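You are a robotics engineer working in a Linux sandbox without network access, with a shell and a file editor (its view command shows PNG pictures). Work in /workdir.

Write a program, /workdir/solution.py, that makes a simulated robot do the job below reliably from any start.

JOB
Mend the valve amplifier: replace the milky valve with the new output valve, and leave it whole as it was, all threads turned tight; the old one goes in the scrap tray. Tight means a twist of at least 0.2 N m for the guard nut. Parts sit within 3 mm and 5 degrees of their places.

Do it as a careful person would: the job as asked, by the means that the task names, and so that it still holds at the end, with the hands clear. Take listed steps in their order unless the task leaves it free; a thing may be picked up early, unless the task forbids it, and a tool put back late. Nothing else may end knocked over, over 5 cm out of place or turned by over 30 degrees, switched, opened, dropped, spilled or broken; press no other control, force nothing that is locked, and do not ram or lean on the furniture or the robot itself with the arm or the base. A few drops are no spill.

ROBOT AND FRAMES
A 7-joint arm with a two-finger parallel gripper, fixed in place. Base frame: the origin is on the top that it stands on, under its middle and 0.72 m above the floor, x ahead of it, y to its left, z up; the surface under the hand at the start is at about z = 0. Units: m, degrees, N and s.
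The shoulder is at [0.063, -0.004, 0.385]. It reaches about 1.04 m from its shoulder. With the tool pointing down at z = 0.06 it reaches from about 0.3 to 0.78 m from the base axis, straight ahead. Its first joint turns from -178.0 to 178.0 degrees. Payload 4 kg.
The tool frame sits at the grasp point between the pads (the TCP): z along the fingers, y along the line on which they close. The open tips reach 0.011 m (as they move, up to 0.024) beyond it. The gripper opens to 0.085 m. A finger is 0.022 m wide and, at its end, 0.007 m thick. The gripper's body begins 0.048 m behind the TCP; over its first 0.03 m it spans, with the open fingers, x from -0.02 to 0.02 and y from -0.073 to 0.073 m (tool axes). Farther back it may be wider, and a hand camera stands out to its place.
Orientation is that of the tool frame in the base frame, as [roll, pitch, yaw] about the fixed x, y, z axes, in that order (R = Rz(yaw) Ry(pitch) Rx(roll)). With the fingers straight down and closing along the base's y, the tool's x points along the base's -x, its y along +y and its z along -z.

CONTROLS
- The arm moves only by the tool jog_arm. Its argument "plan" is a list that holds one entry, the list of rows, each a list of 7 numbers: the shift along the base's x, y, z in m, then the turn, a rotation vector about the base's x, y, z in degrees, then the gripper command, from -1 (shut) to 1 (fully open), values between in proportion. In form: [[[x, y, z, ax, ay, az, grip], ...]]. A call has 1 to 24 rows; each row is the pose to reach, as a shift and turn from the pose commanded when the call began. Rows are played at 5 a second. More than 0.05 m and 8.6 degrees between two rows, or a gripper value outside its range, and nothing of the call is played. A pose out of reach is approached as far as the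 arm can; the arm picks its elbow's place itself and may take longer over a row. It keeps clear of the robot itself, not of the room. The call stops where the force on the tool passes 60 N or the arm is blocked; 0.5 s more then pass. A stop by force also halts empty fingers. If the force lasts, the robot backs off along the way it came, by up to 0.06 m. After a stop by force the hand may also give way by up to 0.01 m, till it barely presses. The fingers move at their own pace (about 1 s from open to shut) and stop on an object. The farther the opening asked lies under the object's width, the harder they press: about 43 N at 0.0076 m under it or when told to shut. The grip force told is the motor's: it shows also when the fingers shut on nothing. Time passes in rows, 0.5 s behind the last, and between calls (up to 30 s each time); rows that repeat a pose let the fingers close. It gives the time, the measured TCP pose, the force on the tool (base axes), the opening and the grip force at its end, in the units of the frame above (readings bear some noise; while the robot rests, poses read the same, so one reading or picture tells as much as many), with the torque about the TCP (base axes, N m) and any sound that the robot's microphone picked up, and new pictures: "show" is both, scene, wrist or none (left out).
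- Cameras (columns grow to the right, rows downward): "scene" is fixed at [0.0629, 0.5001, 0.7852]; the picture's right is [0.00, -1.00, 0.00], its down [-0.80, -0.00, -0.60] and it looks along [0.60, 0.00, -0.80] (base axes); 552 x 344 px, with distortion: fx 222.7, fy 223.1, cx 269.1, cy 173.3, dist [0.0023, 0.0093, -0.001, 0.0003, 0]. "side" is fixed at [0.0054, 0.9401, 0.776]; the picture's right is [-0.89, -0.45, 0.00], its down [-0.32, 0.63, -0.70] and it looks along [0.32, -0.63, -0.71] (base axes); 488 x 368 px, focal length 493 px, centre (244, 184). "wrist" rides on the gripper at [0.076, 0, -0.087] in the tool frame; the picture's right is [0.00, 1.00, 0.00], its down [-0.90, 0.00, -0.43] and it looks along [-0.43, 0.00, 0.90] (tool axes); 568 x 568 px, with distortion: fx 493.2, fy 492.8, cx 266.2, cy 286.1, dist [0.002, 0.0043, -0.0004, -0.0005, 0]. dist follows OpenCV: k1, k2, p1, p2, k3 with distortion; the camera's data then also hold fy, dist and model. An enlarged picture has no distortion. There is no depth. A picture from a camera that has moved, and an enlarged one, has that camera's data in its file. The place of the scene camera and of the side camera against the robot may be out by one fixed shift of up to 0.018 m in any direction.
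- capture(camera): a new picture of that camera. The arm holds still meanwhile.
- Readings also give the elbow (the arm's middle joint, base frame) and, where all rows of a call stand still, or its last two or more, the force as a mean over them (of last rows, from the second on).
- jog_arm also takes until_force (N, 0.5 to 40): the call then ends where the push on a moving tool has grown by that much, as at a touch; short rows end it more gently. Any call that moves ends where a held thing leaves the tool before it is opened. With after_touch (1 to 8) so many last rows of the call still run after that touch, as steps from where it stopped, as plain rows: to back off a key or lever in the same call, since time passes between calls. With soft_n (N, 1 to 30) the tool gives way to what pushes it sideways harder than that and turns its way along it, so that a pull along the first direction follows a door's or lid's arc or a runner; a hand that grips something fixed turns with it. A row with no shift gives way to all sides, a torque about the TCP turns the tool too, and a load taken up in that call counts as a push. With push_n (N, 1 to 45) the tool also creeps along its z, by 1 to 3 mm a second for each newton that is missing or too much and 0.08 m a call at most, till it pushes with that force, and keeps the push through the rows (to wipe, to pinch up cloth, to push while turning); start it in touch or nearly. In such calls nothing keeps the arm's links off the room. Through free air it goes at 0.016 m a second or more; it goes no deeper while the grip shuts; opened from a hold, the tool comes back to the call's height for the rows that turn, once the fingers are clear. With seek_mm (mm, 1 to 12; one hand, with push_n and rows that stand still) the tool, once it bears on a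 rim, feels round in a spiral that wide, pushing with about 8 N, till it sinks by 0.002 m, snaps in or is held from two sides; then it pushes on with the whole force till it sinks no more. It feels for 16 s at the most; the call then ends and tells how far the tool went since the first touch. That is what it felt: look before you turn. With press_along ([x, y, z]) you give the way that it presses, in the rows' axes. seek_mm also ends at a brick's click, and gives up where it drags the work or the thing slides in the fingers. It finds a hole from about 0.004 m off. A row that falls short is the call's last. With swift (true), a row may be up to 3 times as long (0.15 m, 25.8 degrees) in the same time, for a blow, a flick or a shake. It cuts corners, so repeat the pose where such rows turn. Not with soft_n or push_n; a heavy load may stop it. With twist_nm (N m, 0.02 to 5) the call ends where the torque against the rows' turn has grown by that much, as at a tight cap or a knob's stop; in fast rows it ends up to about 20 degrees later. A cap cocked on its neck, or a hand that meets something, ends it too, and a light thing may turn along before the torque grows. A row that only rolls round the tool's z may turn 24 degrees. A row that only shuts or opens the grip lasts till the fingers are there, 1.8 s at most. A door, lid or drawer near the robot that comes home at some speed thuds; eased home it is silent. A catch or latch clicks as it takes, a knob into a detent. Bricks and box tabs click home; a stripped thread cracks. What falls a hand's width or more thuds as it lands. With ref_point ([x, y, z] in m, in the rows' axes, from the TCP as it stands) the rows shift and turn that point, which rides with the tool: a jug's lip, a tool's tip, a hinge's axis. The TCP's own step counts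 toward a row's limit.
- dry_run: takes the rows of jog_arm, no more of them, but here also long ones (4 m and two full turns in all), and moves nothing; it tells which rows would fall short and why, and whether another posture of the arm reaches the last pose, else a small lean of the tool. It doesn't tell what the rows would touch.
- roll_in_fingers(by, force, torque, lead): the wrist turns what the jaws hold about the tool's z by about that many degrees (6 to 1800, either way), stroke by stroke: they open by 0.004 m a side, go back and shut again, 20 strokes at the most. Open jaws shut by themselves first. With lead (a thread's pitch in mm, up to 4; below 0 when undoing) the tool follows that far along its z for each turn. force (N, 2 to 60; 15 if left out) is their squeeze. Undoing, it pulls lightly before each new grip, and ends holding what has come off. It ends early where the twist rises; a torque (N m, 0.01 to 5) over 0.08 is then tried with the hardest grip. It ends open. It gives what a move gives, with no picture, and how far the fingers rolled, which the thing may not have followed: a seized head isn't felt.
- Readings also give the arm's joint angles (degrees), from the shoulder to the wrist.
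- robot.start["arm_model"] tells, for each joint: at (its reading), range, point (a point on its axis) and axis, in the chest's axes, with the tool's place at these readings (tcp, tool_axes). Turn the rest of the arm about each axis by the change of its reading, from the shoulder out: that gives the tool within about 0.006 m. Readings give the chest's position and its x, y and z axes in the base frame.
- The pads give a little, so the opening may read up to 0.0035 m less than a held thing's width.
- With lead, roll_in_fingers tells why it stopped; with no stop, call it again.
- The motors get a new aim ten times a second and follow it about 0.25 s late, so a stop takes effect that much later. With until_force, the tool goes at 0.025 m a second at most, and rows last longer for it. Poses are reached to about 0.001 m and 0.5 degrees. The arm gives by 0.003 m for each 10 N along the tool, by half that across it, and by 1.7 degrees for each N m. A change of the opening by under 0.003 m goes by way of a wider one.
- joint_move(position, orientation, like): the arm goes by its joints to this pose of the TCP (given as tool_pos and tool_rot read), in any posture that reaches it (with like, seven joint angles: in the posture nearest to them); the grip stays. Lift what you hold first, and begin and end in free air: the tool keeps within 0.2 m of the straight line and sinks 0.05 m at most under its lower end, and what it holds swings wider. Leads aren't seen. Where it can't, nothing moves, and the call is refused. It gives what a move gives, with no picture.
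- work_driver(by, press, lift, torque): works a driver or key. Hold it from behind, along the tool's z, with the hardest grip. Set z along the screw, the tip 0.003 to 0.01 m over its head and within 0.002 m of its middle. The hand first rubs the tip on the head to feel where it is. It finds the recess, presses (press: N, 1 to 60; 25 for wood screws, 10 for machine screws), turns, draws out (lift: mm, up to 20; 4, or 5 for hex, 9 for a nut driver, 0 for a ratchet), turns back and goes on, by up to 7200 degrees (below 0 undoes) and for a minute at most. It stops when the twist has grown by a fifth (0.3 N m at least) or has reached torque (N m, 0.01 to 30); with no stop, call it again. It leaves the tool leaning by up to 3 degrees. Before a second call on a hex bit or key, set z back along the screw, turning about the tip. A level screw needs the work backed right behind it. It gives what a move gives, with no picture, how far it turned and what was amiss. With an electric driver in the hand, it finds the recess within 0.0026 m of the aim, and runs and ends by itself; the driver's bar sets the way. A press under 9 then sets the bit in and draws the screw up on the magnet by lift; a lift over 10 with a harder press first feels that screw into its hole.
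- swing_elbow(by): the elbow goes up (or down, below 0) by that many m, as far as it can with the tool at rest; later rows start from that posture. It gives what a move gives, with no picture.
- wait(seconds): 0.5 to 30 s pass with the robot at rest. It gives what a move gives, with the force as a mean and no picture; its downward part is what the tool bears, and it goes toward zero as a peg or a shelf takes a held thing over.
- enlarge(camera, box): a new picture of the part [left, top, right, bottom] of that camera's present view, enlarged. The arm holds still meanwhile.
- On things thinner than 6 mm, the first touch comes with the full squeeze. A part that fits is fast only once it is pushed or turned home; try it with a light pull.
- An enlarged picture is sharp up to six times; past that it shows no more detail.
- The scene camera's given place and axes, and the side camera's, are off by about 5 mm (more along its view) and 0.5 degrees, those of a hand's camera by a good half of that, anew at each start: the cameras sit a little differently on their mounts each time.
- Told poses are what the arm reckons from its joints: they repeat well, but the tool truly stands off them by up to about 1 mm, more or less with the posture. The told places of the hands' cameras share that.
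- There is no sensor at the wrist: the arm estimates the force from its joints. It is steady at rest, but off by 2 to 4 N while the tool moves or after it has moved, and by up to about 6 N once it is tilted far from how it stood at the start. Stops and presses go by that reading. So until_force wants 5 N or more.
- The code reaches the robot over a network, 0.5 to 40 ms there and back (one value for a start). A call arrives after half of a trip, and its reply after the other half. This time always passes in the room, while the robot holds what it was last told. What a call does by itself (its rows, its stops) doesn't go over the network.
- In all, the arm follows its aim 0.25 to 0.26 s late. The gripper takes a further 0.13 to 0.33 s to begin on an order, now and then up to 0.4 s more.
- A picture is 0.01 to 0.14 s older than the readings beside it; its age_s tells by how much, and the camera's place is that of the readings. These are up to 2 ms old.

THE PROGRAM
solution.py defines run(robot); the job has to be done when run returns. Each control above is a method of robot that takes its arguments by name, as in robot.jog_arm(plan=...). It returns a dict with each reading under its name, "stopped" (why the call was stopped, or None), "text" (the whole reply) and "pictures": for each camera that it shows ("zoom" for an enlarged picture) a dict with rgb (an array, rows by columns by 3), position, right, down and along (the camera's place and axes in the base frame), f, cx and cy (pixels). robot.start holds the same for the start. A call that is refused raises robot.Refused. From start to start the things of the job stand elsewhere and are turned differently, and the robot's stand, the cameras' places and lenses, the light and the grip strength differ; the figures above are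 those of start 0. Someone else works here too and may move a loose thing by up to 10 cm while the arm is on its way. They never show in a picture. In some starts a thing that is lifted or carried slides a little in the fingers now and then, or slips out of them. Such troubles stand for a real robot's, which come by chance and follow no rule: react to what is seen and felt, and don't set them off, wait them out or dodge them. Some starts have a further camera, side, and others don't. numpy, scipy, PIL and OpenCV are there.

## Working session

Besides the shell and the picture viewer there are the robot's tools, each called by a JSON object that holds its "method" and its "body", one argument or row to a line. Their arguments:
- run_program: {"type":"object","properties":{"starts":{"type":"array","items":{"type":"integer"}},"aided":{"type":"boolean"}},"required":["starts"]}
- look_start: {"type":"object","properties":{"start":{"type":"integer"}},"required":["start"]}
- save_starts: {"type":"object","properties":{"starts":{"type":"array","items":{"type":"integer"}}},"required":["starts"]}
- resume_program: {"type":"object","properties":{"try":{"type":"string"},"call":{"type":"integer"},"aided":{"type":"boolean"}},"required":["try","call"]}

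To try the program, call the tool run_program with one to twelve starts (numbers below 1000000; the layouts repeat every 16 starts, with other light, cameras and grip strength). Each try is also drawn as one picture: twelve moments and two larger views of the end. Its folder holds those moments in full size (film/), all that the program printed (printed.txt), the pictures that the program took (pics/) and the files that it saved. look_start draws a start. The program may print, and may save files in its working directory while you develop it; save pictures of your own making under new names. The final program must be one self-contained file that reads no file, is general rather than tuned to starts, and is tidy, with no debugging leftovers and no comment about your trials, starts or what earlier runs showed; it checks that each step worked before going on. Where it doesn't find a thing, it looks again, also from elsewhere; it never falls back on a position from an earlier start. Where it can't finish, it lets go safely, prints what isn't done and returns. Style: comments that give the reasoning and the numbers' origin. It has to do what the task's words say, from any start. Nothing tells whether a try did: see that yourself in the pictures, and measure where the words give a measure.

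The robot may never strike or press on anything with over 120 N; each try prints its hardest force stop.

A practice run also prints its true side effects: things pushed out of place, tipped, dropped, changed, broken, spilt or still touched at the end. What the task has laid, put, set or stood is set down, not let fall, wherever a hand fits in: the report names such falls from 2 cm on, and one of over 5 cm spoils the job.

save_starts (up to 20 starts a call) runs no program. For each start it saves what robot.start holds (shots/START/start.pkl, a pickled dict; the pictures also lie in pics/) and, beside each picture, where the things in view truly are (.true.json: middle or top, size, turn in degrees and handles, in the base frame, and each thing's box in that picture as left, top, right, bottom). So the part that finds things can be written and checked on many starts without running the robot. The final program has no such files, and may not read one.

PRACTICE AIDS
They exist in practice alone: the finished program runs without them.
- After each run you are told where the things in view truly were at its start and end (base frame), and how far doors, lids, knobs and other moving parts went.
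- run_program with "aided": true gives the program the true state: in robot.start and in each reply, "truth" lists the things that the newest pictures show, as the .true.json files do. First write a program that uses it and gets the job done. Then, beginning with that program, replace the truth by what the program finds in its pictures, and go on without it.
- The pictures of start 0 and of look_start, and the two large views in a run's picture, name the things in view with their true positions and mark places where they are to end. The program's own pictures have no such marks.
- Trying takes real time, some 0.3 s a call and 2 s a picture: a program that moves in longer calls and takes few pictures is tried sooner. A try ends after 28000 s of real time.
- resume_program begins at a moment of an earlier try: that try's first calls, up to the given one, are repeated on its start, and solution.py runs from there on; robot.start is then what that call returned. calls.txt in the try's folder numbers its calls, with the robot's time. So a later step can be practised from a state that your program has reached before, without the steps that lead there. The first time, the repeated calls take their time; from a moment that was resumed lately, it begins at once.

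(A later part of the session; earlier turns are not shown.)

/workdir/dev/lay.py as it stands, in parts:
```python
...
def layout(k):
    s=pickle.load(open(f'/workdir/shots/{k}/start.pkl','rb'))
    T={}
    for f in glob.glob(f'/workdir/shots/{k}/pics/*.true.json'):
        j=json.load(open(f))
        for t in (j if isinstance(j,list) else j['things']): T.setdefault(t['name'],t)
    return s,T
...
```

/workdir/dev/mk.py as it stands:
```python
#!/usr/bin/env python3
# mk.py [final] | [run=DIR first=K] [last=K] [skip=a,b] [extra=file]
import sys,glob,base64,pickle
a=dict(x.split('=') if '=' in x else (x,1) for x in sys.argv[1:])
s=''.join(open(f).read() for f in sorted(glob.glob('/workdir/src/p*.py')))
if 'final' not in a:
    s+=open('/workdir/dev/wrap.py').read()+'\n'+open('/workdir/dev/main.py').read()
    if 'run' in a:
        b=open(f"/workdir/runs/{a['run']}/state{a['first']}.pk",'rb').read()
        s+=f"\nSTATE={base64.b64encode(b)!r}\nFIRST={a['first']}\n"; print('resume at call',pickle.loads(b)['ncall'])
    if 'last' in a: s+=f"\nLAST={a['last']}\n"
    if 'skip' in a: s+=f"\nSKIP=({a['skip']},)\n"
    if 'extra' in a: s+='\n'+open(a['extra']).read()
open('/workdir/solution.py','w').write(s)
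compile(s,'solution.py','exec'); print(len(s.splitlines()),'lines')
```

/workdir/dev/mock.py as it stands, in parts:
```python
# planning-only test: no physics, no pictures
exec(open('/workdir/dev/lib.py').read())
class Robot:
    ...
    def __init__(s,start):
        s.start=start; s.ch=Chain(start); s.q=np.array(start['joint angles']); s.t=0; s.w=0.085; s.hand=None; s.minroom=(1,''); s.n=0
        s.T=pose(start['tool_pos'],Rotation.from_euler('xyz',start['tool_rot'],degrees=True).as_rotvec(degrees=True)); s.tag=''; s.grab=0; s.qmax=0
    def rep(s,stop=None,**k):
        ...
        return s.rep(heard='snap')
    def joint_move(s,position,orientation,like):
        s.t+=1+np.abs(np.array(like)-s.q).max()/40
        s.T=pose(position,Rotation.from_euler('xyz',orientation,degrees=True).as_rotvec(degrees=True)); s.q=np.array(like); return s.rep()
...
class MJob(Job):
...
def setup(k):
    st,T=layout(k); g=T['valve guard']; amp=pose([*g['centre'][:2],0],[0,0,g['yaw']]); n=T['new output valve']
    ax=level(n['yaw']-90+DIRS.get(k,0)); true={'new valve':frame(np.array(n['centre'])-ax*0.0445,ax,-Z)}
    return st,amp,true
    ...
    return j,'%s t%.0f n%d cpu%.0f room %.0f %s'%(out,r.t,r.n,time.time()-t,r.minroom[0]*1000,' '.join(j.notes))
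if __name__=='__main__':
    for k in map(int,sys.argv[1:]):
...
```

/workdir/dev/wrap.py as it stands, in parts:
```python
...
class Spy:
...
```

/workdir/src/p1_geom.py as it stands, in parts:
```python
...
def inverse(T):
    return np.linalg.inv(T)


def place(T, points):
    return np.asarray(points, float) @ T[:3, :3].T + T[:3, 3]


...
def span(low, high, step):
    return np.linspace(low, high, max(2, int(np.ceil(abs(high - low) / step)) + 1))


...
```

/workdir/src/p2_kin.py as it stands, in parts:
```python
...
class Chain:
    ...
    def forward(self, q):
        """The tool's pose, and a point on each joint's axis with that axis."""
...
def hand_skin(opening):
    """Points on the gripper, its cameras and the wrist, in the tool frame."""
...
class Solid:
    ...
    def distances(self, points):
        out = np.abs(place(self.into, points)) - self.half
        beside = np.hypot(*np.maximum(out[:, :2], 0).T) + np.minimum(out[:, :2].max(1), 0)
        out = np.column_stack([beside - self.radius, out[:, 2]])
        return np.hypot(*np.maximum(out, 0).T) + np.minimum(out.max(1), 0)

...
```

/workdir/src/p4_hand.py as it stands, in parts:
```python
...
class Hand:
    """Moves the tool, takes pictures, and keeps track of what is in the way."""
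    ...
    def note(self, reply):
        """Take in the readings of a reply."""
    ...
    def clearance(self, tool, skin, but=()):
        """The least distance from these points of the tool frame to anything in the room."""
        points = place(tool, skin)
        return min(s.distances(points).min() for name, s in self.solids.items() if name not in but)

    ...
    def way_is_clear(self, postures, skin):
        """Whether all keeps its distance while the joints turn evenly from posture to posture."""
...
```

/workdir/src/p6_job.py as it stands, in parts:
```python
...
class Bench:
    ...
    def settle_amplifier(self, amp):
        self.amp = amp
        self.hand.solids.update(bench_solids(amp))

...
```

{"method": "run_program", "body": {
  "starts": [3,8,10,1,2,4,6,7],
  "aided": true
}}

```text
start 3: the program ran to its end; ended at 809 s after 412 calls; force stops 0; side effects: mend nut1 is still touched; picture: runs/026_start3/film.png
truly, at the start (base frame, m): valve guard middle [0.552, 0.141, 0.158], turned -135.0 degrees; rectifier valve middle [0.591, 0.181, 0.111], turned -135.0 degrees; new output valve middle [0.623, 0.345, 0.025], turned 91.0 degrees; red driver valve middle [0.512, 0.102, 0.111], turned -135.0 degrees; guard nut middle [0.626, 0.216, 0.172], turned -135.0 degrees; guard nut middle [0.477, 0.067, 0.172], turned -135.0 degrees; milky valve middle [0.552, 0.141, 0.111], turned -135.0 degrees; scrap tray inside top [0.412, -0.033, 0.013], turned -135.0 degrees; valve amplifier middle [0.572, 0.121, 0.092], turned -135.0 degrees; red work board middle [0.569, 0.124, 0.013], turned -135.0 degrees; scrap tray middle [0.412, -0.033, 0.023], turned -135.0 degrees; boom microphone middle [0.537, -0.283, 0.287],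 turned 45.0 degrees
truly, at the end (base frame, m): valve guard middle [0.552, 0.141, 0.159], turned -135.0 degrees; rectifier valve middle [0.591, 0.181, 0.111], turned -135.0 degrees; new output valve middle [0.624, 0.313, 0.025], turned -81.0 degrees; red driver valve middle [0.512, 0.102, 0.111], turned -135.0 degrees; guard nut middle [0.626, 0.216, 0.172], turned -135.0 degrees; guard nut middle [0.47, 0.279, 0.448], turned 161.0 degrees; milky valve middle [0.552, 0.141, 0.111], turned -135.0 degrees; scrap tray inside top [0.412, -0.033, 0.013], turned -135.0 degrees
0 O (([61,-155,7],180),'F',1) [90, 0] lhh end tilt 0 159s
1 I (([76,-34,72],0),'F',1) [0] h end tilt 0 230s
2 S (([105,-1,178],0),'F',3) []  end tilt 0 20s
3 G (([98,-12,174],13),'F',2) []  end tilt 13 24s
[412 t809] 4 O FAILED [(([38, -135, 7], 180), 'F', 1), (([-27, -165, 12], 90), 'R', 2)] Failure('the robot finds no way for the arm')

start 8: the program ran to its end; ended at 424 s after 202 calls; force stops 0; side effects: mend nut1 is still touched; picture: runs/026_start8/film.png
truly, at the start (base frame, m): valve guard middle [0.446, 0.106, 0.158], turned -135.0 degrees; rectifier valve middle [0.485, 0.146, 0.111], turned -135.0 degrees; new output valve middle [0.662, 0.227, 0.024], turned -126.0 degrees; red driver valve middle [0.406, 0.066, 0.111], turned -135.0 degrees; guard nut middle [0.52, 0.18, 0.172], turned -135.0 degrees; guard nut middle [0.371, 0.032, 0.172], turned -135.0 degrees; milky valve middle [0.446, 0.106, 0.111], turned -135.0 degrees; scrap tray inside top [0.306, -0.069, 0.013], turned -135.0 degrees; boom microphone middle [0.431, -0.318, 0.287], turned 45.0 degrees; amplifier leaflet middle [0.723, -0.049, 0.133], turned -131.0 degrees; valve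 amplifier middle [0.466, 0.085, 0.092], turned -135.0 degrees; scrap tray middle [0.306, -0.069, 0.023], turned -135.0 degrees; red work board middle [0.463, 0.088, 0.013], turned -135.0 degrees
truly, at the end (base frame, m): valve guard middle [0.446, 0.106, 0.159], turned -135.0 degrees; rectifier valve middle [0.485, 0.145, 0.111], turned -135.0 degrees; new output valve middle [0.662, 0.227, 0.024], turned -126.0 degrees; red driver valve middle [0.406, 0.066, 0.111], turned -135.0 degrees; guard nut middle [0.52, 0.18, 0.172], turned -135.0 degrees; guard nut middle [0.378, 0.261, 0.347], turned 0.0 degrees; milky valve middle [0.446, 0.106, 0.111], turned -135.0 degrees; scrap tray inside top [0.306, -0.069, 0.013], turned -135.0 degrees; valve amplifier middle [0.466, 0.085, 0.092], turned -135.0 degrees; red work board middle [0.463, 0.088, 0.013], turned -135.0 degrees
[202 t424] 0 O FAILED [(([180, -180, 7], 180), 'F', 4), None, (([-25, -164, 12], 90), 'R', 1)] Failure('the robot finds no way for the arm')

start 10: the program ran to its end; ended at 493 s after 218 calls; force stops 0; side effects: none; picture: runs/026_start10/film.png
truly, at the start (base frame, m): valve guard middle [0.29, 0.49, 0.158], turned -90.0 degrees; rectifier valve middle [0.29, 0.546, 0.111], turned -90.0 degrees; new output valve middle [0.235, 0.746, 0.024], turned -141.0 degrees; red driver valve middle [0.29, 0.434, 0.111], turned -90.0 degrees; guard nut middle [0.29, 0.595, 0.172], turned -90.0 degrees; guard nut middle [0.29, 0.385, 0.172], turned -90.0 degrees; milky valve middle [0.29, 0.49, 0.111], turned -90.0 degrees; scrap tray inside top [0.315, 0.268, 0.013], turned -90.0 degrees; valve amplifier middle [0.319, 0.49, 0.092], turned -90.0 degrees
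truly, at the end (base frame, m): valve guard middle [0.29, 0.49, 0.159], turned -90.0 degrees; rectifier valve middle [0.29, 0.546, 0.111], turned -90.0 degrees; new output valve middle [0.235, 0.746, 0.024], turned -141.0 degrees; red driver valve middle [0.29, 0.434, 0.111], turned -90.0 degrees; guard nut middle [0.297, 0.653, 0.016], turned 145.0 degrees; guard nut middle [0.29, 0.385, 0.172], turned -90.0 degrees; milky valve middle [0.29, 0.49, 0.111], turned -90.0 degrees; scrap tray inside top [0.315, 0.268, 0.013], turned -90.0 degrees; valve amplifier middle [0.319, 0.49, 0.092], turned -90.0 degrees; red work board middle [0.315, 0.49, 0.013], turned -90.0 degrees; amplifier leaflet middle [0.62, 0.59, 0.133], turned -92.0 degrees
0 S (([-119,-73,16],180),'F',2) [None, 90, 0] hlhh end tilt 0 217s
[218 t493] 1 G FAILED [(([-163, 8, 16], 0), 'F', 2)] Failure('there is no clear way for the arm')

start 1: the program ran to its end; ended at 1033 s after 536 calls; force stops 0; side effects: none; picture: runs/026_start1/film.png
truly, at the start (base frame, m): valve guard middle [0.552, 0.212, 0.158], turned -135.0 degrees; rectifier valve middle [0.591, 0.252, 0.111], turned -135.0 degrees; new output valve middle [0.782, 0.334, 0.025], turned 163.0 degrees; red driver valve middle [0.512, 0.172, 0.111], turned -135.0 degrees; guard nut middle [0.626, 0.286, 0.172], turned -135.0 degrees; guard nut middle [0.477, 0.138, 0.172], turned -135.0 degrees; milky valve middle [0.552, 0.212, 0.111], turned -135.0 degrees; scrap tray inside top [0.412, 0.037, 0.013], turned -135.0 degrees; boom microphone middle [0.537, -0.212, 0.287], turned 45.0 degrees; valve amplifier middle [0.572, 0.192, 0.092], turned -135.0 degrees
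truly, at the end (base frame, m): valve guard middle [0.552, 0.212, 0.159], turned -135.0 degrees; rectifier valve middle [0.591, 0.251, 0.111], turned -135.0 degrees; new output valve middle [0.751, 0.344, 0.025], turned -24.0 degrees; red driver valve middle [0.512, 0.172, 0.111], turned -135.0 degrees; guard nut middle [0.626, 0.286, 0.172], turned -135.0 degrees; guard nut middle [0.453, 0.339, 0.007], turned 154.0 degrees; milky valve middle [0.552, 0.212, 0.111], turned -135.0 degrees; scrap tray inside top [0.412, 0.037, 0.013], turned -135.0 degrees; red work board middle [0.569, 0.194, 0.013], turned -135.0 degrees; valve amplifier middle [0.572, 0.191, 0.092], turned -135.0 degrees; scrap tray middle [0.412, 0.037, 0.023], turned -135.0 degrees
0 G (([118,-7,174],11),'F',2) []  end tilt 0 21s
1 O (([102,-243,7],0),'F',2) []  end tilt 0 32s
2 I (([142,-292,12],90),'R',5) [0] s end tilt 0 93s
3 S (([104,1,178],0),'F',3) []  end tilt 0 32s
4 G (([115,-14,173],0),'F',2) []  end tilt 1 183s
5 O (([53,-174,7],180),'F',2) [180, 90, 0] lslhh end tilt 0 208s
6 I (([98,-255,7],180),'F',2) [90, 0] lhh end tilt 0 170s

start 2: the program ran to its end; ended at 891 s after 412 calls; force stops 0; side effects: mend nut1 on the floor; picture: runs/026_start2/film.png
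truly, at the start (base frame, m): valve guard middle [0.481, 0.141, 0.158], turned -135.0 degrees; rectifier valve middle [0.52, 0.181, 0.111], turned -135.0 degrees; new output valve middle [0.716, 0.248, 0.024], turned 89.0 degrees; red driver valve middle [0.441, 0.102, 0.111], turned -135.0 degrees; guard nut middle [0.555, 0.216, 0.172], turned -135.0 degrees; guard nut middle [0.407, 0.067, 0.172], turned -135.0 degrees; milky valve middle [0.481, 0.141, 0.111], turned -135.0 degrees; scrap tray inside top [0.342, -0.033, 0.013], turned -135.0 degrees; valve amplifier middle [0.501, 0.121, 0.092], turned -135.0 degrees; red work board middle [0.499, 0.124, 0.013], turned -135.0 degrees; scrap tray middle [0.342, -0.033, 0.023], turned -135.0 degrees; boom microphone middle [0.467, -0.283, 0.287], turned 45.0 degrees
truly, at the end (base frame, m): valve guard middle [0.481, 0.141, 0.159], turned -135.0 degrees; rectifier valve middle [0.521, 0.181, 0.111], turned -135.0 degrees; new output valve middle [0.716, 0.248, 0.024], turned 89.0 degrees; red driver valve middle [0.441, 0.101, 0.111], turned -135.0 degrees; guard nut middle [0.555, 0.215, 0.172], turned -135.0 degrees; guard nut middle [-1.42, 0.295, -0.713], turned -127.0 degrees; milky valve middle [0.481, 0.141, 0.111], turned -135.0 degrees; scrap tray inside top [0.342, -0.034, 0.013], turned -135.0 degrees; boom microphone middle [0.467, -0.283, 0.287], turned 45.0 degrees
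Trying again: the first nut slipped out of the fingers.
[412 t891] 0 O FAILED [(([-105, 0, 172], 0), 'R', 345), (([-105, 0, 172], 0), 'F', 546), (([-105, 0, 172], 0), 'F', 353)] Failure('the arm was stopped on its way: the arm was blocked (hand on something outside); the commanded pose is now the measured one')

start 4: the program ran to its end; ended at 891 s after 422 calls; force stops 0; side effects: none; picture: runs/026_start4/film.png
truly, at the start (base frame, m): valve guard middle [0.516, 0.106, 0.158], turned -135.0 degrees; rectifier valve middle [0.556, 0.146, 0.111], turned -135.0 degrees; new output valve middle [0.616, 0.303, 0.024], turned -94.0 degrees; red driver valve middle [0.477, 0.066, 0.111], turned -135.0 degrees; guard nut middle [0.59, 0.18, 0.172], turned -135.0 degrees; guard nut middle [0.442, 0.032, 0.172], turned -135.0 degrees; milky valve middle [0.516, 0.106, 0.111], turned -135.0 degrees; scrap tray inside top [0.377, -0.069, 0.013], turned -135.0 degrees; boom microphone middle [0.502, -0.318, 0.287], turned 45.0 degrees; valve amplifier middle [0.537, 0.085, 0.092], turned -135.0 degrees; scrap tray middle [0.377, -0.069, 0.023], turned -135.0 degrees; red work board middle [0.534, 0.088, 0.013], turned -135.0 degrees; amplifier leaflet middle [0.737, -0.103, 0.133], turned -135.0 degrees
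truly, at the end (base frame, m): valve guard middle [0.516, 0.106, 0.159], turned -135.0 degrees; rectifier valve middle [0.556, 0.145, 0.111], turned -135.0 degrees; new output valve middle [0.616, 0.303, 0.024], turned -94.0 degrees; red driver valve middle [0.477, 0.066, 0.111], turned -135.0 degrees; guard nut middle [0.591, 0.18, 0.172], turned -135.0 degrees; guard nut middle [0.471, -0.011, 0.072], turned -88.0 degrees; milky valve middle [0.516, 0.106, 0.111], turned -135.0 degrees; scrap tray inside top [0.377, -0.069, 0.013], turned -135.0 degrees; amplifier leaflet middle [0.737, -0.103, 0.133], turned -135.0 degrees; valve amplifier middle [0.537, 0.085, 0.092], turned -135.0 degrees; boom microphone middle [0.502, -0.318, 0.287], turned 45.0 degrees; red work board middle [0.534, 0.088, 0.013], turned -135.0 degrees; scrap tray middle [0.377, -0.069, 0.023], turned -135.0 degrees
0 O (([72,-270,7],0),'F',2) []  end tilt 0 67s
1 I (([-13,-238,7],0),'F',2) []  end tilt 1 45s
2 S (([94,14,173],0),'R',7) [0, 0] h end tilt 1 217s
[422 t891] 3 G FAILED [(([124, 54, 72], 180), 'F', 2), (([117, 53, 72], 180), 'F', 1), (([115, 50, 72], 180), 'F', 2)] Failure("the fingers can't get at the first nut")

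start 6: the program crashed; ended at 7 s after 1 calls; force stops 0; side effects: none; picture: runs/026_start6/film.png
truly, at the start (base frame, m): valve guard middle [0.29, 0.49, 0.158], turned -90.0 degrees; rectifier valve middle [0.29, 0.546, 0.111], turned -90.0 degrees; new output valve middle [0.256, 0.769, 0.023], turned -9.0 degrees; red driver valve middle [0.29, 0.434, 0.111], turned -90.0 degrees; guard nut middle [0.29, 0.595, 0.172], turned -90.0 degrees; guard nut middle [0.29, 0.385, 0.172], turned -90.0 degrees; milky valve middle [0.29, 0.49, 0.111], turned -90.0 degrees; scrap tray inside top [0.315, 0.268, 0.013], turned -90.0 degrees
truly, at the end (base frame, m): valve guard middle [0.29, 0.49, 0.158], turned -90.0 degrees; rectifier valve middle [0.29, 0.546, 0.111], turned -90.0 degrees; new output valve middle [0.256, 0.769, 0.023], turned -9.0 degrees; red driver valve middle [0.29, 0.434, 0.111], turned -90.0 degrees; guard nut middle [0.29, 0.595, 0.172], turned -90.0 degrees; guard nut middle [0.29, 0.385, 0.172], turned -90.0 degrees; milky valve middle [0.29, 0.49, 0.111], turned -90.0 degrees; scrap tray inside top [0.315, 0.268, 0.013], turned -90.0 degrees
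Traceback (most recent call last):
  File "solution.py", line 1950, in run
    job.take_stock(); k=int(rng.integers(2)); nut=job.nuts[k]; job.persist(lambda:job.take_off_nut(k))
    ~~~~~~~~~~~~~~^^
  File "solution.py", line 1482, in take_stock
    self.locate_amplifier()
    ~~~~~~~~~~~~~~~~~~~~~^^
  File "solution.py", line 1230, in locate_amplifier
    view = hand.look_down_on(place(amp, GUARD_TOP * Z), 0.32)
  File "solution.py", line 979, in look_down_on
    self.travel(tool)
    ~~~~~~~~~~~^^^^^^
  File "solution.py", line 938, in travel
    self.swing(q_last, last)
    ~~~~~~~~~~^^^^^^^^^^^^^^
  File "solution.py", line 912, in swing
    raise Failure("the arm was stopped on its way: " + reply["stopped"])
<run_path>.Failure: the arm was stopped on its way: the arm was blocked (arm near the robot's body); the commanded pose is now the measured one

start 7: the program ran to its end; ended at 972 s after 464 calls; force stops 0; side effects: none; picture: runs/026_start7/film.png
truly, at the start (base frame, m): valve guard middle [0.29, 0.39, 0.158], turned -90.0 degrees; rectifier valve middle [0.29, 0.446, 0.111], turned -90.0 degrees; new output valve middle [0.353, 0.637, 0.025], turned -106.0 degrees; red driver valve middle [0.29, 0.334, 0.111], turned -90.0 degrees; guard nut middle [0.29, 0.495, 0.172], turned -90.0 degrees; guard nut middle [0.29, 0.285, 0.172], turned -90.0 degrees; milky valve middle [0.29, 0.39, 0.111], turned -90.0 degrees; scrap tray inside top [0.315, 0.168, 0.013], turned -90.0 degrees; boom microphone middle [0.58, 0.08, 0.287], turned 90.0 degrees; valve amplifier middle [0.319, 0.39, 0.092], turned -90.0 degrees; amplifier leaflet middle [0.603, 0.483, 0.133], turned -97.0 degrees; scrap tray middle [0.315, 0.168, 0.023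], turned -90.0 degrees
truly, at the end (base frame, m): valve guard middle [0.29, 0.39, 0.159], turned -90.0 degrees; rectifier valve middle [0.29, 0.446, 0.111], turned -90.0 degrees; new output valve middle [0.348, 0.619, 0.024], turned -105.0 degrees; red driver valve middle [0.29, 0.334, 0.111], turned -90.0 degrees; guard nut middle [0.29, 0.495, 0.172], turned -90.0 degrees; guard nut middle [0.334, 0.238, 0.016], turned -24.0 degrees; milky valve middle [0.29, 0.39, 0.111], turned -90.0 degrees; scrap tray inside top [0.315, 0.168, 0.013], turned -90.0 degrees
0 O (([60,-216,7],180),'F',3) [90, 0] lhh end tilt 0 170s
1 I (([91,-19,173],0),'F',1) []  end tilt 1 29s
2 S (([104,-12,175],34),'F',1) [0] h end tilt 1 81s
3 G (([120,-1,173],0),'F',2) []  end tilt 0 34s
4 O (([58,-316,7],180),'F',1) [0] ls end tilt 0 161s
5 I (([126,-91,16],0),'F',1) []  end tilt 1 46s
[464 t972] 6 G FAILED [(([152, 44, 16], 180), 'F', 137)] Failure('the arm was stopped on its way: the arm was blocked (forearm on something outside); the commanded pose is now the measured one')
```

```bash
cd /workdir; head -3 runs/026_start6/log.txt | cut -c1-330; head -6 runs/024_start22/log.txt | cut -c1-200; grep -h "near the robot" runs/*/log.txt | cut -c1-200 | head; for s in 3 8; do grep -B3 -A1 REFUSED runs/026_start$s/log.txt | sed 's/0\.0,/0,/g' | cut -c1-260 | tail -14; echo; done; grep -c REFUSED runs/0*/log.txt | grep -v ':0'
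```

```text
1 joint t7 {like: [75,12,0,92,-2,66,48]} | [85.0,400.9,448.5] [176.1,-4.7,162.9] F [1.6,0.5,-0.2] Mz 0.03 w 0.0852 0.1 [84,9,1,89,-4,77,80] stops so far: 1 stopped: the arm was blocked (arm near the robot's body); the commanded pose is now the measured one
# ===== 0 find the amplifier and the new valve call 0
# > locate_amplifier
1 joint t7 {like: [9,18,-38,85,10,77,106]} | [403.0,264.5,431.0] [176.0,0.2,152.8] F [-1.1,-2.3,1.0] Mz 0.31 w 0.0851 0.0 [9,18,-38,84,10,77,106] 
2 joint t10 {like: [27,17,-25,89,5,67,72]} | [370.0,341.0,404.1] [172.6,-4.6,124.5] F [0.8,-1.7,1.7] Mz 0.12 w 0.0851 0.0 [25,18,-28,88,6,67,71] 
3 joint t12 {like: [45,16,-13,93,1,56,38]} | [327.5,407.3,385.3] [173.0,-13.0,95.7] F [-0.1,-1.9,-1.4] Mz 0.15 w 0.0851 0.1 [45,16,-13,94,1,56,38] 
4 joint t14 {like: [63,16,0,98,-3,46,4]} | [279.8,463.5,376.1] [-178.2,-20.5,64.6] F [0.9,-2.3,-0.3] Mz 0.15 w 0.0851 0.0 [62,16,-1,97,-3,46,3] 
1 joint t7 {like: [75,12,0,92,-2,66,48]} | [85.0,400.9,448.5] [176.1,-4.7,162.9] F [1.6,0.5,-0.2] Mz 0.03 w 0.0852 0.1 [84,9,1,89,-4,77,80] stops so far: 1 stopped: the arm was blocked (arm near the r
# > park
# > set_down 
405 jog_a t804 {n: 7,end: [0,0,199.7,0,0,0,0]} | [450.8,265.4,266.7] [-180,-41.9,74.9] F [0,0.3,2.4] Mz -0.2 w 0.0244 44.6 [6,26,-6,123,104,-36,-50] 
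406 joint_move REFUSED it found no way there; nothing moved
407 joint t805 {like: [6,16,-6,123,104,-36,-50]} | [465.0,267.3,340.8] [167.1,-44.9,83.8] F [-0.7,-0.6,1.3] Mz -0.42 w 0.0244 45.3 [6,16,-6,123,105,-36,-51] 
408 joint_move REFUSED it found no way there; nothing moved
409 joint t808 {like: [6,0,-6,123,104,-36,-50]} | [461.0,267.2,459.2] [144.1,-46.1,100.3] F [0.4,0.6,2.5] Mz -0.52 w 0.0244 44.6 [6,0,-7,123,104,-35,-50] 
410 joint_move REFUSED it found no way there; nothing moved
411 joint t809 {like: [6,0,-7,123,104,-35,-50]} | [461.3,267.2,459.1] [144.2,-46.2,100.2] F [-0.6,0,2.5] Mz -0.56 w 0.0244 44.0 [6,0,-6,123,104,-35,-50] 
412 joint_move REFUSED it found no way there; nothing moved
# 4 O FAILED [(([38, -135, 7], 180), 'F', 1), (([-27, -165, 12], 90), 'R', 2)] Failure('the robot finds no way for the arm')

# > park
# > set_down 
195 jog_a t418 {n: 6,end: [0,0,158.6,0,0,0,0]} | [346.8,231.1,225.6] [-179.9,-19.8,90.2] F [0.4,0.8,0.1] Mz -0.01 w 0.0243 52.2 [35,20,15,128,135,-34,-73] 
196 joint_move REFUSED it found no way there; nothing moved
197 joint t420 {like: [35,10,15,128,135,-34,-73]} | [365.1,243.8,292.5] [170.9,-25.4,93.5] F [0.3,-0.4,0.8] Mz -0.09 w 0.0243 52.0 [35,10,15,128,135,-34,-74] 
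198 joint_move REFUSED it found no way there; nothing moved
199 joint t422 {like: [35,0,15,128,135,-34,-73]} | [373.1,249.8,360.1] [161.4,-30.1,97.9] F [1.5,0.3,1.0] Mz -0.02 w 0.0243 51.4 [35,0,14,128,135,-34,-74] 
200 joint_move REFUSED it found no way there; nothing moved
201 joint t424 {like: [35,0,14,128,135,-34,-73]} | [373.2,249.5,359.9] [161.4,-30.1,97.9] F [1.9,1.6,1.0] Mz 0.06 w 0.0243 51.5 [35,0,14,128,135,-34,-74] 
202 joint_move REFUSED it found no way there; nothing moved
# 0 O FAILED [(([180, -180, 7], 180), 'F', 4), None, (([-25, -164, 12], 90), 'R', 1)] Failure('the robot finds no way for the arm')

runs/016_start2/log.txt:1
runs/016_start7/log.txt:1
runs/016_start8/log.txt:1
runs/016_start9/log.txt:1
runs/018_start4/log.txt:1
runs/026_start3/log.txt:4
runs/026_start8/log.txt:4
```

```bash
cd /workdir; cat > /tmp/t6.py <<'E'
exec(open('/workdir/dev/mock.py').read().split("if __name__")[0])
for k in range(16):
    st,T=layout(k); print(k,np.round(st['joint angles']).astype(int),np.round(st['tool_pos'],2),{n:np.round(p['position'],2).tolist() for n,p in st['pictures'].items() if n!='wrist'})
st,amp,true=setup(6); r=Robot(st); j=MJob(r,amp,true); h=j.hand
for q in (h.joints,np.array([84,9,1,89,-4,77,80.]),np.array([75,12,0,92,-2,66,48.])):
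    _,J,_=h.chain.forward(q); t=span(0,1,0.1)[:,None]; L=np.vstack([J[a]+t*(J[b]-J[a]) for a,b in ((1,3),(3,5))])
    print(np.round(J[[3,5]],3).tolist(),{n:round(s.distances(L).min()-0.055,3) for n,s in h.solids.items()})
E
python3 /tmp/t6.py; cat runs/026_start6/calls.txt | cut -c1-300; ls runs/026_start6/film | head -3
```

```text
0 [ 38  27  -5  76   2  76 138] [0.44 0.32 0.38] {'scene': [0.06, 0.5, 0.79], 'side': [0.01, 0.94, 0.78]}
1 [-33  22 -63  81  19  89 152] [0.45 0.07 0.46] {'scene': [0.06, 0.63, 0.79], 'side': [0.63, 1.2, 0.86]}
2 [-22  25 -61  92  22  76 138] [0.44 0.13 0.39] {'scene': [0.06, 0.64, 0.79], 'side': [0.6, 0.89, 1.13]}
3 [-11  30 -48  79  22  81 143] [0.5  0.15 0.4 ] {'scene': [0.22, 0.49, 0.63], 'side': [-0.1, 0.1, 0.87]}
4 [-135  -41  -83   94  -40   92 -127] [ 0.45 -0.04  0.4 ] {'scene': [0.07, 0.65, 0.79], 'side': [0.64, 1.03, 0.97]}
5 [  30   22   50   84  -16   82 -160] [ 0.5  -0.03  0.42] {'scene': [0.05, 0.48, 0.64], 'side': [0.74, 0.88, 1.08]}
6 [87  8 -1 88  0 85 93] [0.08 0.37 0.46] {'scene': [0.05, 0.64, 0.78], 'side': [-0.3, 1.34, 0.86]}
7 [ 16  28 -23  75  11  80 142] [0.49 0.24 0.39] {'scene': [0.05, 0.49, 0.78], 'side': [-0.12, 0.94, 0.72]}
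8 [  17   31   51   82  -24   78 -145] [ 0.53 -0.12  0.36] {'scene': [0.07, 0.64, 0.63], 'side': [0.42, 1.06, 0.91]}
9 [-34  24 -64  88  22  82 149] [0.46 0.07 0.42] {'scene': [0.07, 0.64, 0.64], 'side': [0.58, 0.87, 0.67]}
10 [88 21  3 79 -1 80 95] [0.09 0.46 0.42] {'scene': [0.4, 0.49, 0.78], 'side': [-0.11, 0.97, 0.84]}
11 [ 16  22 -22  77   8  82 142] [0.45 0.24 0.42] {'scene': [0.06, 0.64, 0.79], 'side': [0.52, 0.76, 0.83]}
12 [ 44  16  -4  92   1  72 132] [0.34 0.3  0.38] {'scene': [0.07, 0.64, 0.64], 'side': [0.79, 1.04, 1.0]}
13 [-45  26 -66  92  24  78 156] [ 0.46 -0.    0.39] {'scene': [0.22, 0.48, 0.63], 'side': [-0.03, 0.06, 0.89]}
14 [ 54  26   8  80  -4  74 134] [0.38 0.37 0.37] {'scene': [0.06, 0.64, 0.63], 'side': [0.54, 0.59, 0.89]}
15 [-33  23 -65  83  21  87 149] [0.45 0.07 0.45] {'scene': [0.06, 0.49, 0.63], 'side': [0.61, 1.13, 0.84]}
[[0.069, 0.055, 0.802], [0.077, 0.368, 0.775]] {'table': np.float64(0.33), "robot's plate": np.float64(0.23), 'mast': np.float64(0.038), ('camera', 0): np.float64(0.19), ('camera', 1): np.float64(0.948)}
[[0.072, 0.065, 0.8], [0.104, 0.375, 0.757]] {'table': np.float64(0.33), "robot's plate": np.float64(0.23), 'mast': np.float64(0.049), ('camera', 0): np.float64(0.183), ('camera', 1): np.float64(0.952)}
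[[0.088, 0.083, 0.796], [0.16, 0.38, 0.72]] {'table': np.float64(0.33), "robot's plate": np.float64(0.23), 'mast': np.float64(0.068), ('camera', 0): np.float64(0.193), ('camera', 1): np.float64(0.973)}
1 6.8 s joint_move
00_0s.png
01_0s.png
02_0s.png
```

View /workdir/runs/026_start6/film.png

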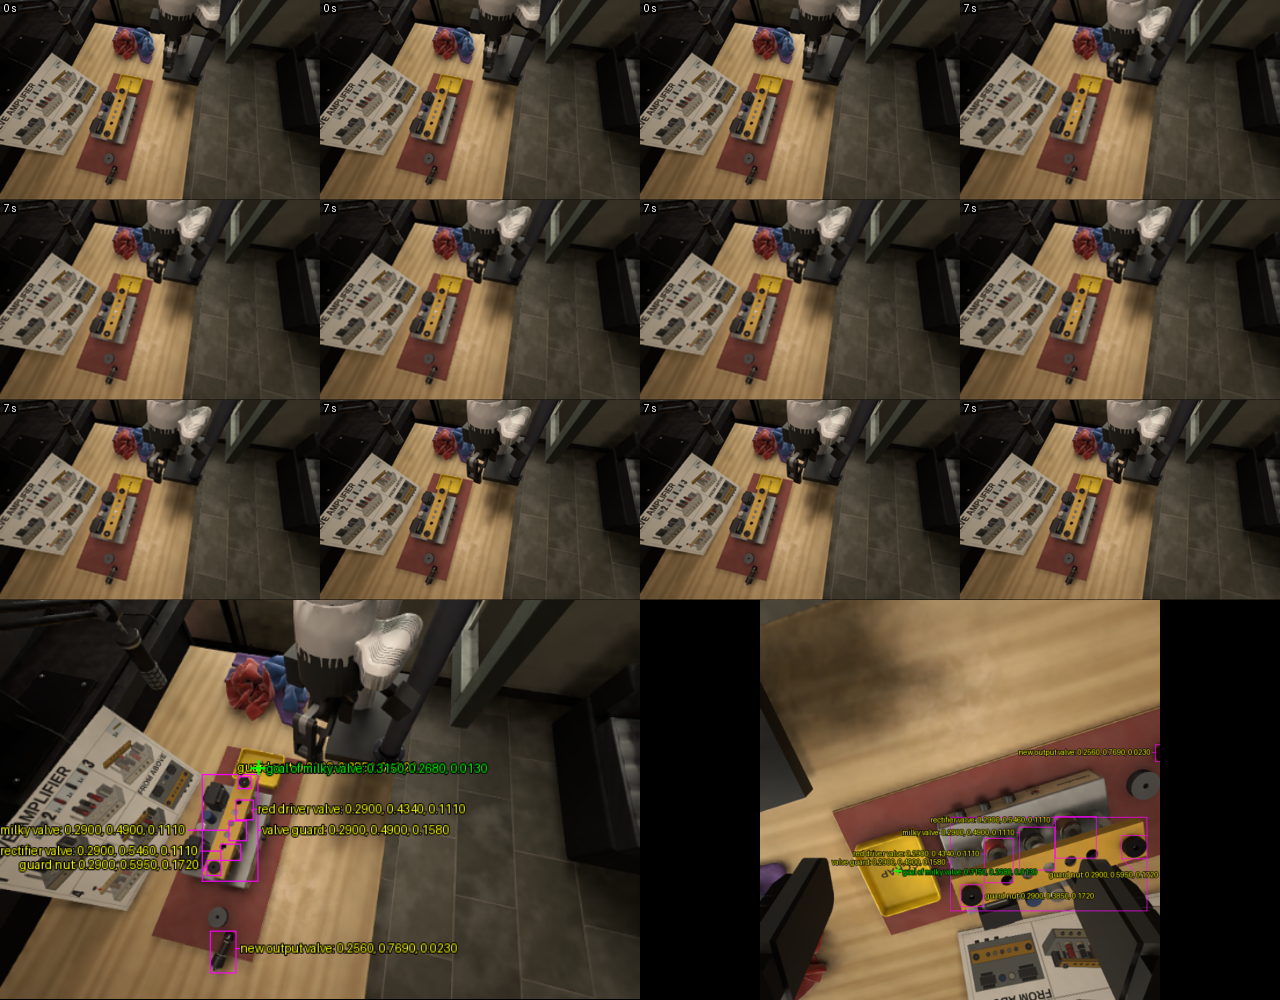

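```bash
cd /workdir; for r in 018_start6 022_start10 025_start10 026_start10; do grep -v '^#' runs/$r/log.txt | head -2 | sed 's/0\.0,/0,/g' | cut -c1-170; done; for r in 016_start2 016_start7 018_start4; do grep -B1 -A1 REFUSED runs/$r/log.txt | sed 's/0\.0,/0,/g' | cut -c1-170; done
cat > dev/e34.py <<'E'
def run(robot):
    r=Spy(robot); hand=Hand(r); r.hand=hand; r.mount=lambda:hand.mount; ch=hand.chain
    def jm(like,tag=''):
        like=np.array(like,float); leg=ch.forward(like)[0]; t=r.t
        try: rep=hand.note(r.joint_move(position=leg[:3,3].tolist(),orientation=Rotation.from_matrix(leg[:3,:3]).as_euler('xyz',degrees=True).tolist(),like=like.tolist()))
        except r.Refused as e: print(tag,np.round(like).astype(int).tolist(),'REFUSED'); return False
        hand.aim=hand.tool; print(tag,np.round(like).astype(int).tolist(),'->',np.round(hand.joints).astype(int).tolist(),(rep['stopped'] or '')[:50],'%.1fs'%(r.t-t)); return not rep['stopped']
    for k in range(3):
        if jm([75,12,0,92,-2,66,48],'first'): break
    jm([50,12,0,92,0,66,0]); jm([20,10,0,100,40,40,0])
    A=np.array([6,10,-6,123,104,-36,-50.])
    jm(A,'A')
    for B in ([20,10,0,100,0,80,0],[20,10,0,100,0,80,120],[30,10,20,110,-60,60,60],[0,10,-20,110,100,40,-120]):
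        B=np.array(B,float); n=int(np.abs(B-A).max()/45)+1
        for k in range(1,n+1): jm(A+(B-A)*k/n,' leg')
        if not jm(A,'back'): break
E
python3 dev/mk.py extra=dev/e34.py
```

```text
1 joint t8 {like: [75,12,0,92,-2,66,48]} | [163.2,437.0,415.6] [173.2,-8.1,123.5] F [-0.5,0.6,0.3] Mz 0.14 w 0.0852 0.1 [75,12,0,92,-2,66,48] 
2 joint t11 {like: [64,17,0,96,-3,46,4]} | [276.8,472.5,376.1] [-178.1,-20.8,65.2] F [-0.5,-0.5,1.2] Mz 0.18 w 0.0852 0.1 [63,17,-1,96,-3,46,3] 
1 joint t7 {like: [80,20,2,84,-2,69,65]} | [151.8,476.1,398.3] [174.1,-3.7,142.2] F [-1.3,0.1,0.2] Mz 0.04 w 0.0852 0.0 [82,20,5,84,-3,69,65] 
2 joint t9 {like: [72,19,1,89,-3,58,34]} | [217.1,483.0,384.7] [174.0,-12.7,104.2] F [-1.0,-0.5,0.7] Mz 0.02 w 0.0852 0.0 [70,19,0,90,-2,58,34] 
1 joint t7 {like: [80,20,2,84,-2,69,65]} | [152.6,475.9,398.5] [174.4,-3.9,142.1] F [-1.1,0.6,-0.7] Mz 0.05 w 0.0852 0.0 [81,20,4,84,-2,70,65] 
2 joint t10 {like: [72,19,1,89,-3,58,34]} | [217.0,484.0,385.2] [173.9,-12.8,104.2] F [-0.3,-0.4,-0.2] Mz 0.02 w 0.0852 0.0 [71,19,0,89,-2,58,34] 
1 joint t8 {like: [80,20,2,84,-2,69,65]} | [152.4,475.9,398.4] [174.4,-3.8,142.0] F [-1.0,0.1,0.4] Mz 0.08 w 0.0852 0.0 [81,20,3,84,-2,70,65] 
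2 joint t10 {like: [72,19,1,89,-3,58,34]} | [217.1,483.9,385.0] [174.0,-12.4,104.1] F [-0.2,-0.7,0.2] Mz 0.07 w 0.0852 0.0 [71,19,0,89,-2,58,34] 
27 jog_a t62 {n: 2,end: [0,0,37.1,0,0,0,0]} | [472.5,149.8,292.5] [27.9,90,-17.3] F [0,-0.9,-3.8] Mz 0.15 w 0.0285 49.4 [62,59,0,111,73,93,10] 
28 joint_move REFUSED it found no way there; nothing moved
21 jog_a t40 {n: 2,end: [0,0,30,0,0,0,0]} | [336.4,641.7,109.8] [179.9,-19.9,-15.9] F [0.1,0.7,-0.8] Mz -0.15 w 0.0284 50.6 [76,72,2,39,20,70,-98] 
22 joint_move REFUSED it found no way there; nothing moved
2 joint t10 {like: [-100,-16,-62,97,-31,81,-94]} | [420.7,-33.3,498.8] [-171.0,17.7,-132.8] F [-1.0,-1.3,1.1] Mz 0.17 w 0.0853 0.1 [-98,-15,-62,97,-30,80,-96] 
3 joint_move REFUSED it found no way there; nothing moved
# FAILED find the amplifier and the new valve Refused('it found no way there; nothing moved')
1957 lines
```

{"method": "run_program", "body": {
  "starts": [6],
  "aided": true
}}

```text
start 6: the program ran to its end; ended at 22 s after 8 calls; force stops 2, the hardest at 72 N; side effects: none; picture: runs/027_start6/film.png
truly, at the start (base frame, m): valve guard middle [0.29, 0.49, 0.158], turned -90.0 degrees; rectifier valve middle [0.29, 0.546, 0.111], turned -90.0 degrees; new output valve middle [0.256, 0.769, 0.023], turned -9.0 degrees; red driver valve middle [0.29, 0.434, 0.111], turned -90.0 degrees; guard nut middle [0.29, 0.595, 0.172], turned -90.0 degrees; guard nut middle [0.29, 0.385, 0.172], turned -90.0 degrees; milky valve middle [0.29, 0.49, 0.111], turned -90.0 degrees; scrap tray inside top [0.315, 0.268, 0.013], turned -90.0 degrees
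truly, at the end (base frame, m): valve guard middle [0.29, 0.49, 0.158], turned -90.0 degrees; rectifier valve middle [0.29, 0.546, 0.111], turned -90.0 degrees; new output valve middle [0.256, 0.769, 0.023], turned -9.0 degrees; red driver valve middle [0.29, 0.434, 0.111], turned -90.0 degrees; guard nut middle [0.29, 0.595, 0.172], turned -90.0 degrees; guard nut middle [0.29, 0.385, 0.172], turned -90.0 degrees; milky valve middle [0.29, 0.49, 0.111], turned -90.0 degrees; scrap tray inside top [0.315, 0.268, 0.013], turned -90.0 degrees; boom microphone middle [0.58, 0.18, 0.287], turned 90.0 degrees; stage towel middle [0.447, -0.049, 0.026], its own corners [[0.515, -0.021, 0.003], [0.471, -0.153, 0.007], [0.414, -0.143, 0.035], [0.4, 0.086, 0.005]], 25% lying open; scrap tray middle [0.315, 0.268, 0.023], turned -90.0 degrees
first [75, 12, 0, 92, -2, 66, 48] -> [77, 12, 2, 92, -2, 66, 48]  3.0s
 [50, 12, 0, 92, 0, 66, 0] -> [50, 12, 1, 92, 0, 66, 0]  3.1s
 [20, 10, 0, 100, 40, 40, 0] -> [19, 9, -4, 100, 21, 42, 6] the arm was blocked (hand on something outside); t 2.7s
A [6, 10, -6, 123, 104, -36, -50] -> [18, 6, -3, 107, 20, 32, 0] the force on the tool passed its limit at 68 N (th 2.0s
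 leg [11, 10, -4, 115, 69, 3, -33] -> [18, 5, -3, 111, 24, 25, 0] the force on the tool passed its limit at 72 N (th 1.7s
 leg [15, 10, -2, 108, 35, 41, -17] -> [16, 10, -1, 108, 34, 41, -16]  1.5s
 leg [20, 10, 0, 100, 0, 80, 0] -> [19, 10, -2, 100, 0, 80, -1]  2.7s
back [6, 10, -6, 123, 104, -36, -50] -> [5, 9, -5, 123, 96, -17, -48] the arm was blocked (hand on something outside); t 5.7s
```

```bash
cd /workdir; cat > /tmp/t7.py <<'E'
exec(open('/workdir/dev/mock.py').read().split("if __name__")[0])
st,amp,true=setup(3); r=Robot(st); j=MJob(r,amp,true); h=j.hand; j.settle_amplifier(amp)
sk=hand_skin(0.085)
A=np.array([6,16,-6,123,104,-36,-50.])
print(h.way_is_clear([h.joints,np.array([20,10,0,100,40,40,0.]),A],sk))
for B in ([30,16,0,100,0,80,0],[30,16,0,100,0,80,120],[40,16,20,100,-60,80,60],[20,16,-20,110,100,60,-120]):
    print(h.way_is_clear([A,np.array(B,float)],sk))
st,amp,true=setup(6); r=Robot(st); j=MJob(r,amp,true); h=j.hand; j.settle_amplifier(amp)
for q in ([19, 9, -4, 100, 21, 42, 6],[18, 6, -3, 107, 20, 32, 0],[5, 9, -5, 123, 96, -17, -48]):
    T=h.chain.forward(np.array(q,float))[0]; print(place(inverse(amp),T[:3,3]),h.clearance(T,sk))
E
python3 /tmp/t7.py; python3 - <<'E'
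s=open('/workdir/dev/e34.py').read()
a=s.index("    for k in range(3)"); 
s=s[:a]+'''    jm([20,10,0,100,40,40,0])
    A=np.array([6,16,-6,123,104,-36,-50.])
    jm(A,'A')
    for B in ([30,16,0,100,0,80,0],[30,16,0,100,0,80,120],[40,16,20,100,-60,80,60],[20,16,-20,110,100,60,-120]):
        B=np.array(B,float); n=int(np.abs(B-A).max()/45)+1
        for k in range(1,n+1): jm(A+(B-A)*k/n,' leg')
        if not jm(A,'back'): break
'''
open('/workdir/dev/e34.py','w').write(s)
E
python3 dev/mk.py extra=dev/e34.py
```

```text
True
True
True
True
True
[0.36 0.27 0.44] -0.012527099047343337
[0.36 0.27 0.44] -0.014261938716274514
[0.31 0.26 0.39] -0.031085812048265105
1955 lines
```

{"method": "run_program", "body": {
  "starts": [3],
  "aided": true
}}

```text
start 3: the program ran to its end; ended at 81 s after 20 calls; force stops 0; side effects: none; picture: runs/028_start3/film.png
truly, at the start (base frame, m): valve guard middle [0.552, 0.141, 0.158], turned -135.0 degrees; rectifier valve middle [0.591, 0.181, 0.111], turned -135.0 degrees; new output valve middle [0.623, 0.345, 0.025], turned 91.0 degrees; red driver valve middle [0.512, 0.102, 0.111], turned -135.0 degrees; guard nut middle [0.626, 0.216, 0.172], turned -135.0 degrees; guard nut middle [0.477, 0.067, 0.172], turned -135.0 degrees; milky valve middle [0.552, 0.141, 0.111], turned -135.0 degrees; scrap tray inside top [0.412, -0.033, 0.013], turned -135.0 degrees; valve amplifier middle [0.572, 0.121, 0.092], turned -135.0 degrees; red work board middle [0.569, 0.124, 0.013], turned -135.0 degrees; scrap tray middle [0.412, -0.033, 0.023], turned -135.0 degrees; boom microphone middle [0.537, -0.283, 0.287], turned 45.0 degrees
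truly, at the end (base frame, m): valve guard middle [0.552, 0.141, 0.158], turned -135.0 degrees; rectifier valve middle [0.591, 0.181, 0.111], turned -135.0 degrees; new output valve middle [0.623, 0.345, 0.025], turned 91.0 degrees; red driver valve middle [0.512, 0.102, 0.111], turned -135.0 degrees; guard nut middle [0.626, 0.216, 0.172], turned -135.0 degrees; guard nut middle [0.477, 0.067, 0.172], turned -135.0 degrees; milky valve middle [0.552, 0.141, 0.111], turned -135.0 degrees; scrap tray inside top [0.412, -0.033, 0.013], turned -135.0 degrees; valve amplifier middle [0.572, 0.121, 0.092], turned -135.0 degrees; red work board middle [0.569, 0.124, 0.013], turned -135.0 degrees; scrap tray middle [0.412, -0.033, 0.023], turned -135.0 degrees
 [20, 10, 0, 100, 40, 40, 0] -> [18, 10, -2, 100, 40, 40, 0]  7.9s
A [6, 16, -6, 123, 104, -36, -50] -> [6, 16, -6, 123, 104, -36, -50]  4.5s
 leg [14, 16, -4, 115, 69, 3, -33] -> [14, 16, -4, 115, 75, 3, -39]  2.7s
 leg [22, 16, -2, 108, 35, 41, -17] -> [22, 16, -2, 108, 35, 41, -17]  2.6s
 leg [30, 16, 0, 100, 0, 80, 0] -> [28, 16, -3, 100, 1, 80, -1]  2.7s
back [6, 16, -6, 123, 104, -36, -50] -> [6, 16, -6, 123, 104, -36, -50]  6.5s
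 leg [12, 16, -4, 117, 78, -7, -8] -> [12, 16, -4, 117, 79, -7, -9]  2.9s
 leg [18, 16, -3, 112, 52, 22, 35] -> [17, 16, -4, 111, 52, 22, 35]  2.8s
 leg [24, 16, -2, 106, 26, 51, 78] -> [22, 16, -4, 106, 27, 51, 77]  2.8s
 leg [30, 16, 0, 100, 0, 80, 120] -> [28, 16, -3, 100, 0, 80, 119]  2.8s
back [6, 16, -6, 123, 104, -36, -50] -> [6, 16, -6, 123, 104, -36, -50]  10.0s
 leg [14, 16, 0, 117, 63, -7, -22] -> [14, 16, 0, 117, 64, -7, -24]  2.8s
 leg [23, 16, 7, 112, 22, 22, 5] -> [23, 16, 7, 112, 22, 22, 4]  2.7s
 leg [32, 16, 14, 106, -19, 51, 32] -> [29, 16, 10, 106, -18, 50, 31]  2.8s
 leg [40, 16, 20, 100, -60, 80, 60] -> [38, 16, 17, 100, -59, 79, 59]  2.7s
back [6, 16, -6, 123, 104, -36, -50] -> [5, 16, -7, 123, 104, -36, -50]  8.9s
 leg [11, 16, -11, 119, 103, -4, -73] -> [14, 16, -7, 119, 101, -5, -72]  2.3s
 leg [15, 16, -15, 114, 101, 28, -97] -> [16, 16, -15, 114, 101, 28, -96]  2.4s
 leg [20, 16, -20, 110, 100, 60, -120] -> [21, 16, -18, 110, 100, 60, -120]  2.3s
back [6, 16, -6, 123, 104, -36, -50] -> [4, 16, -8, 123, 104, -35, -50]  5.5s
```

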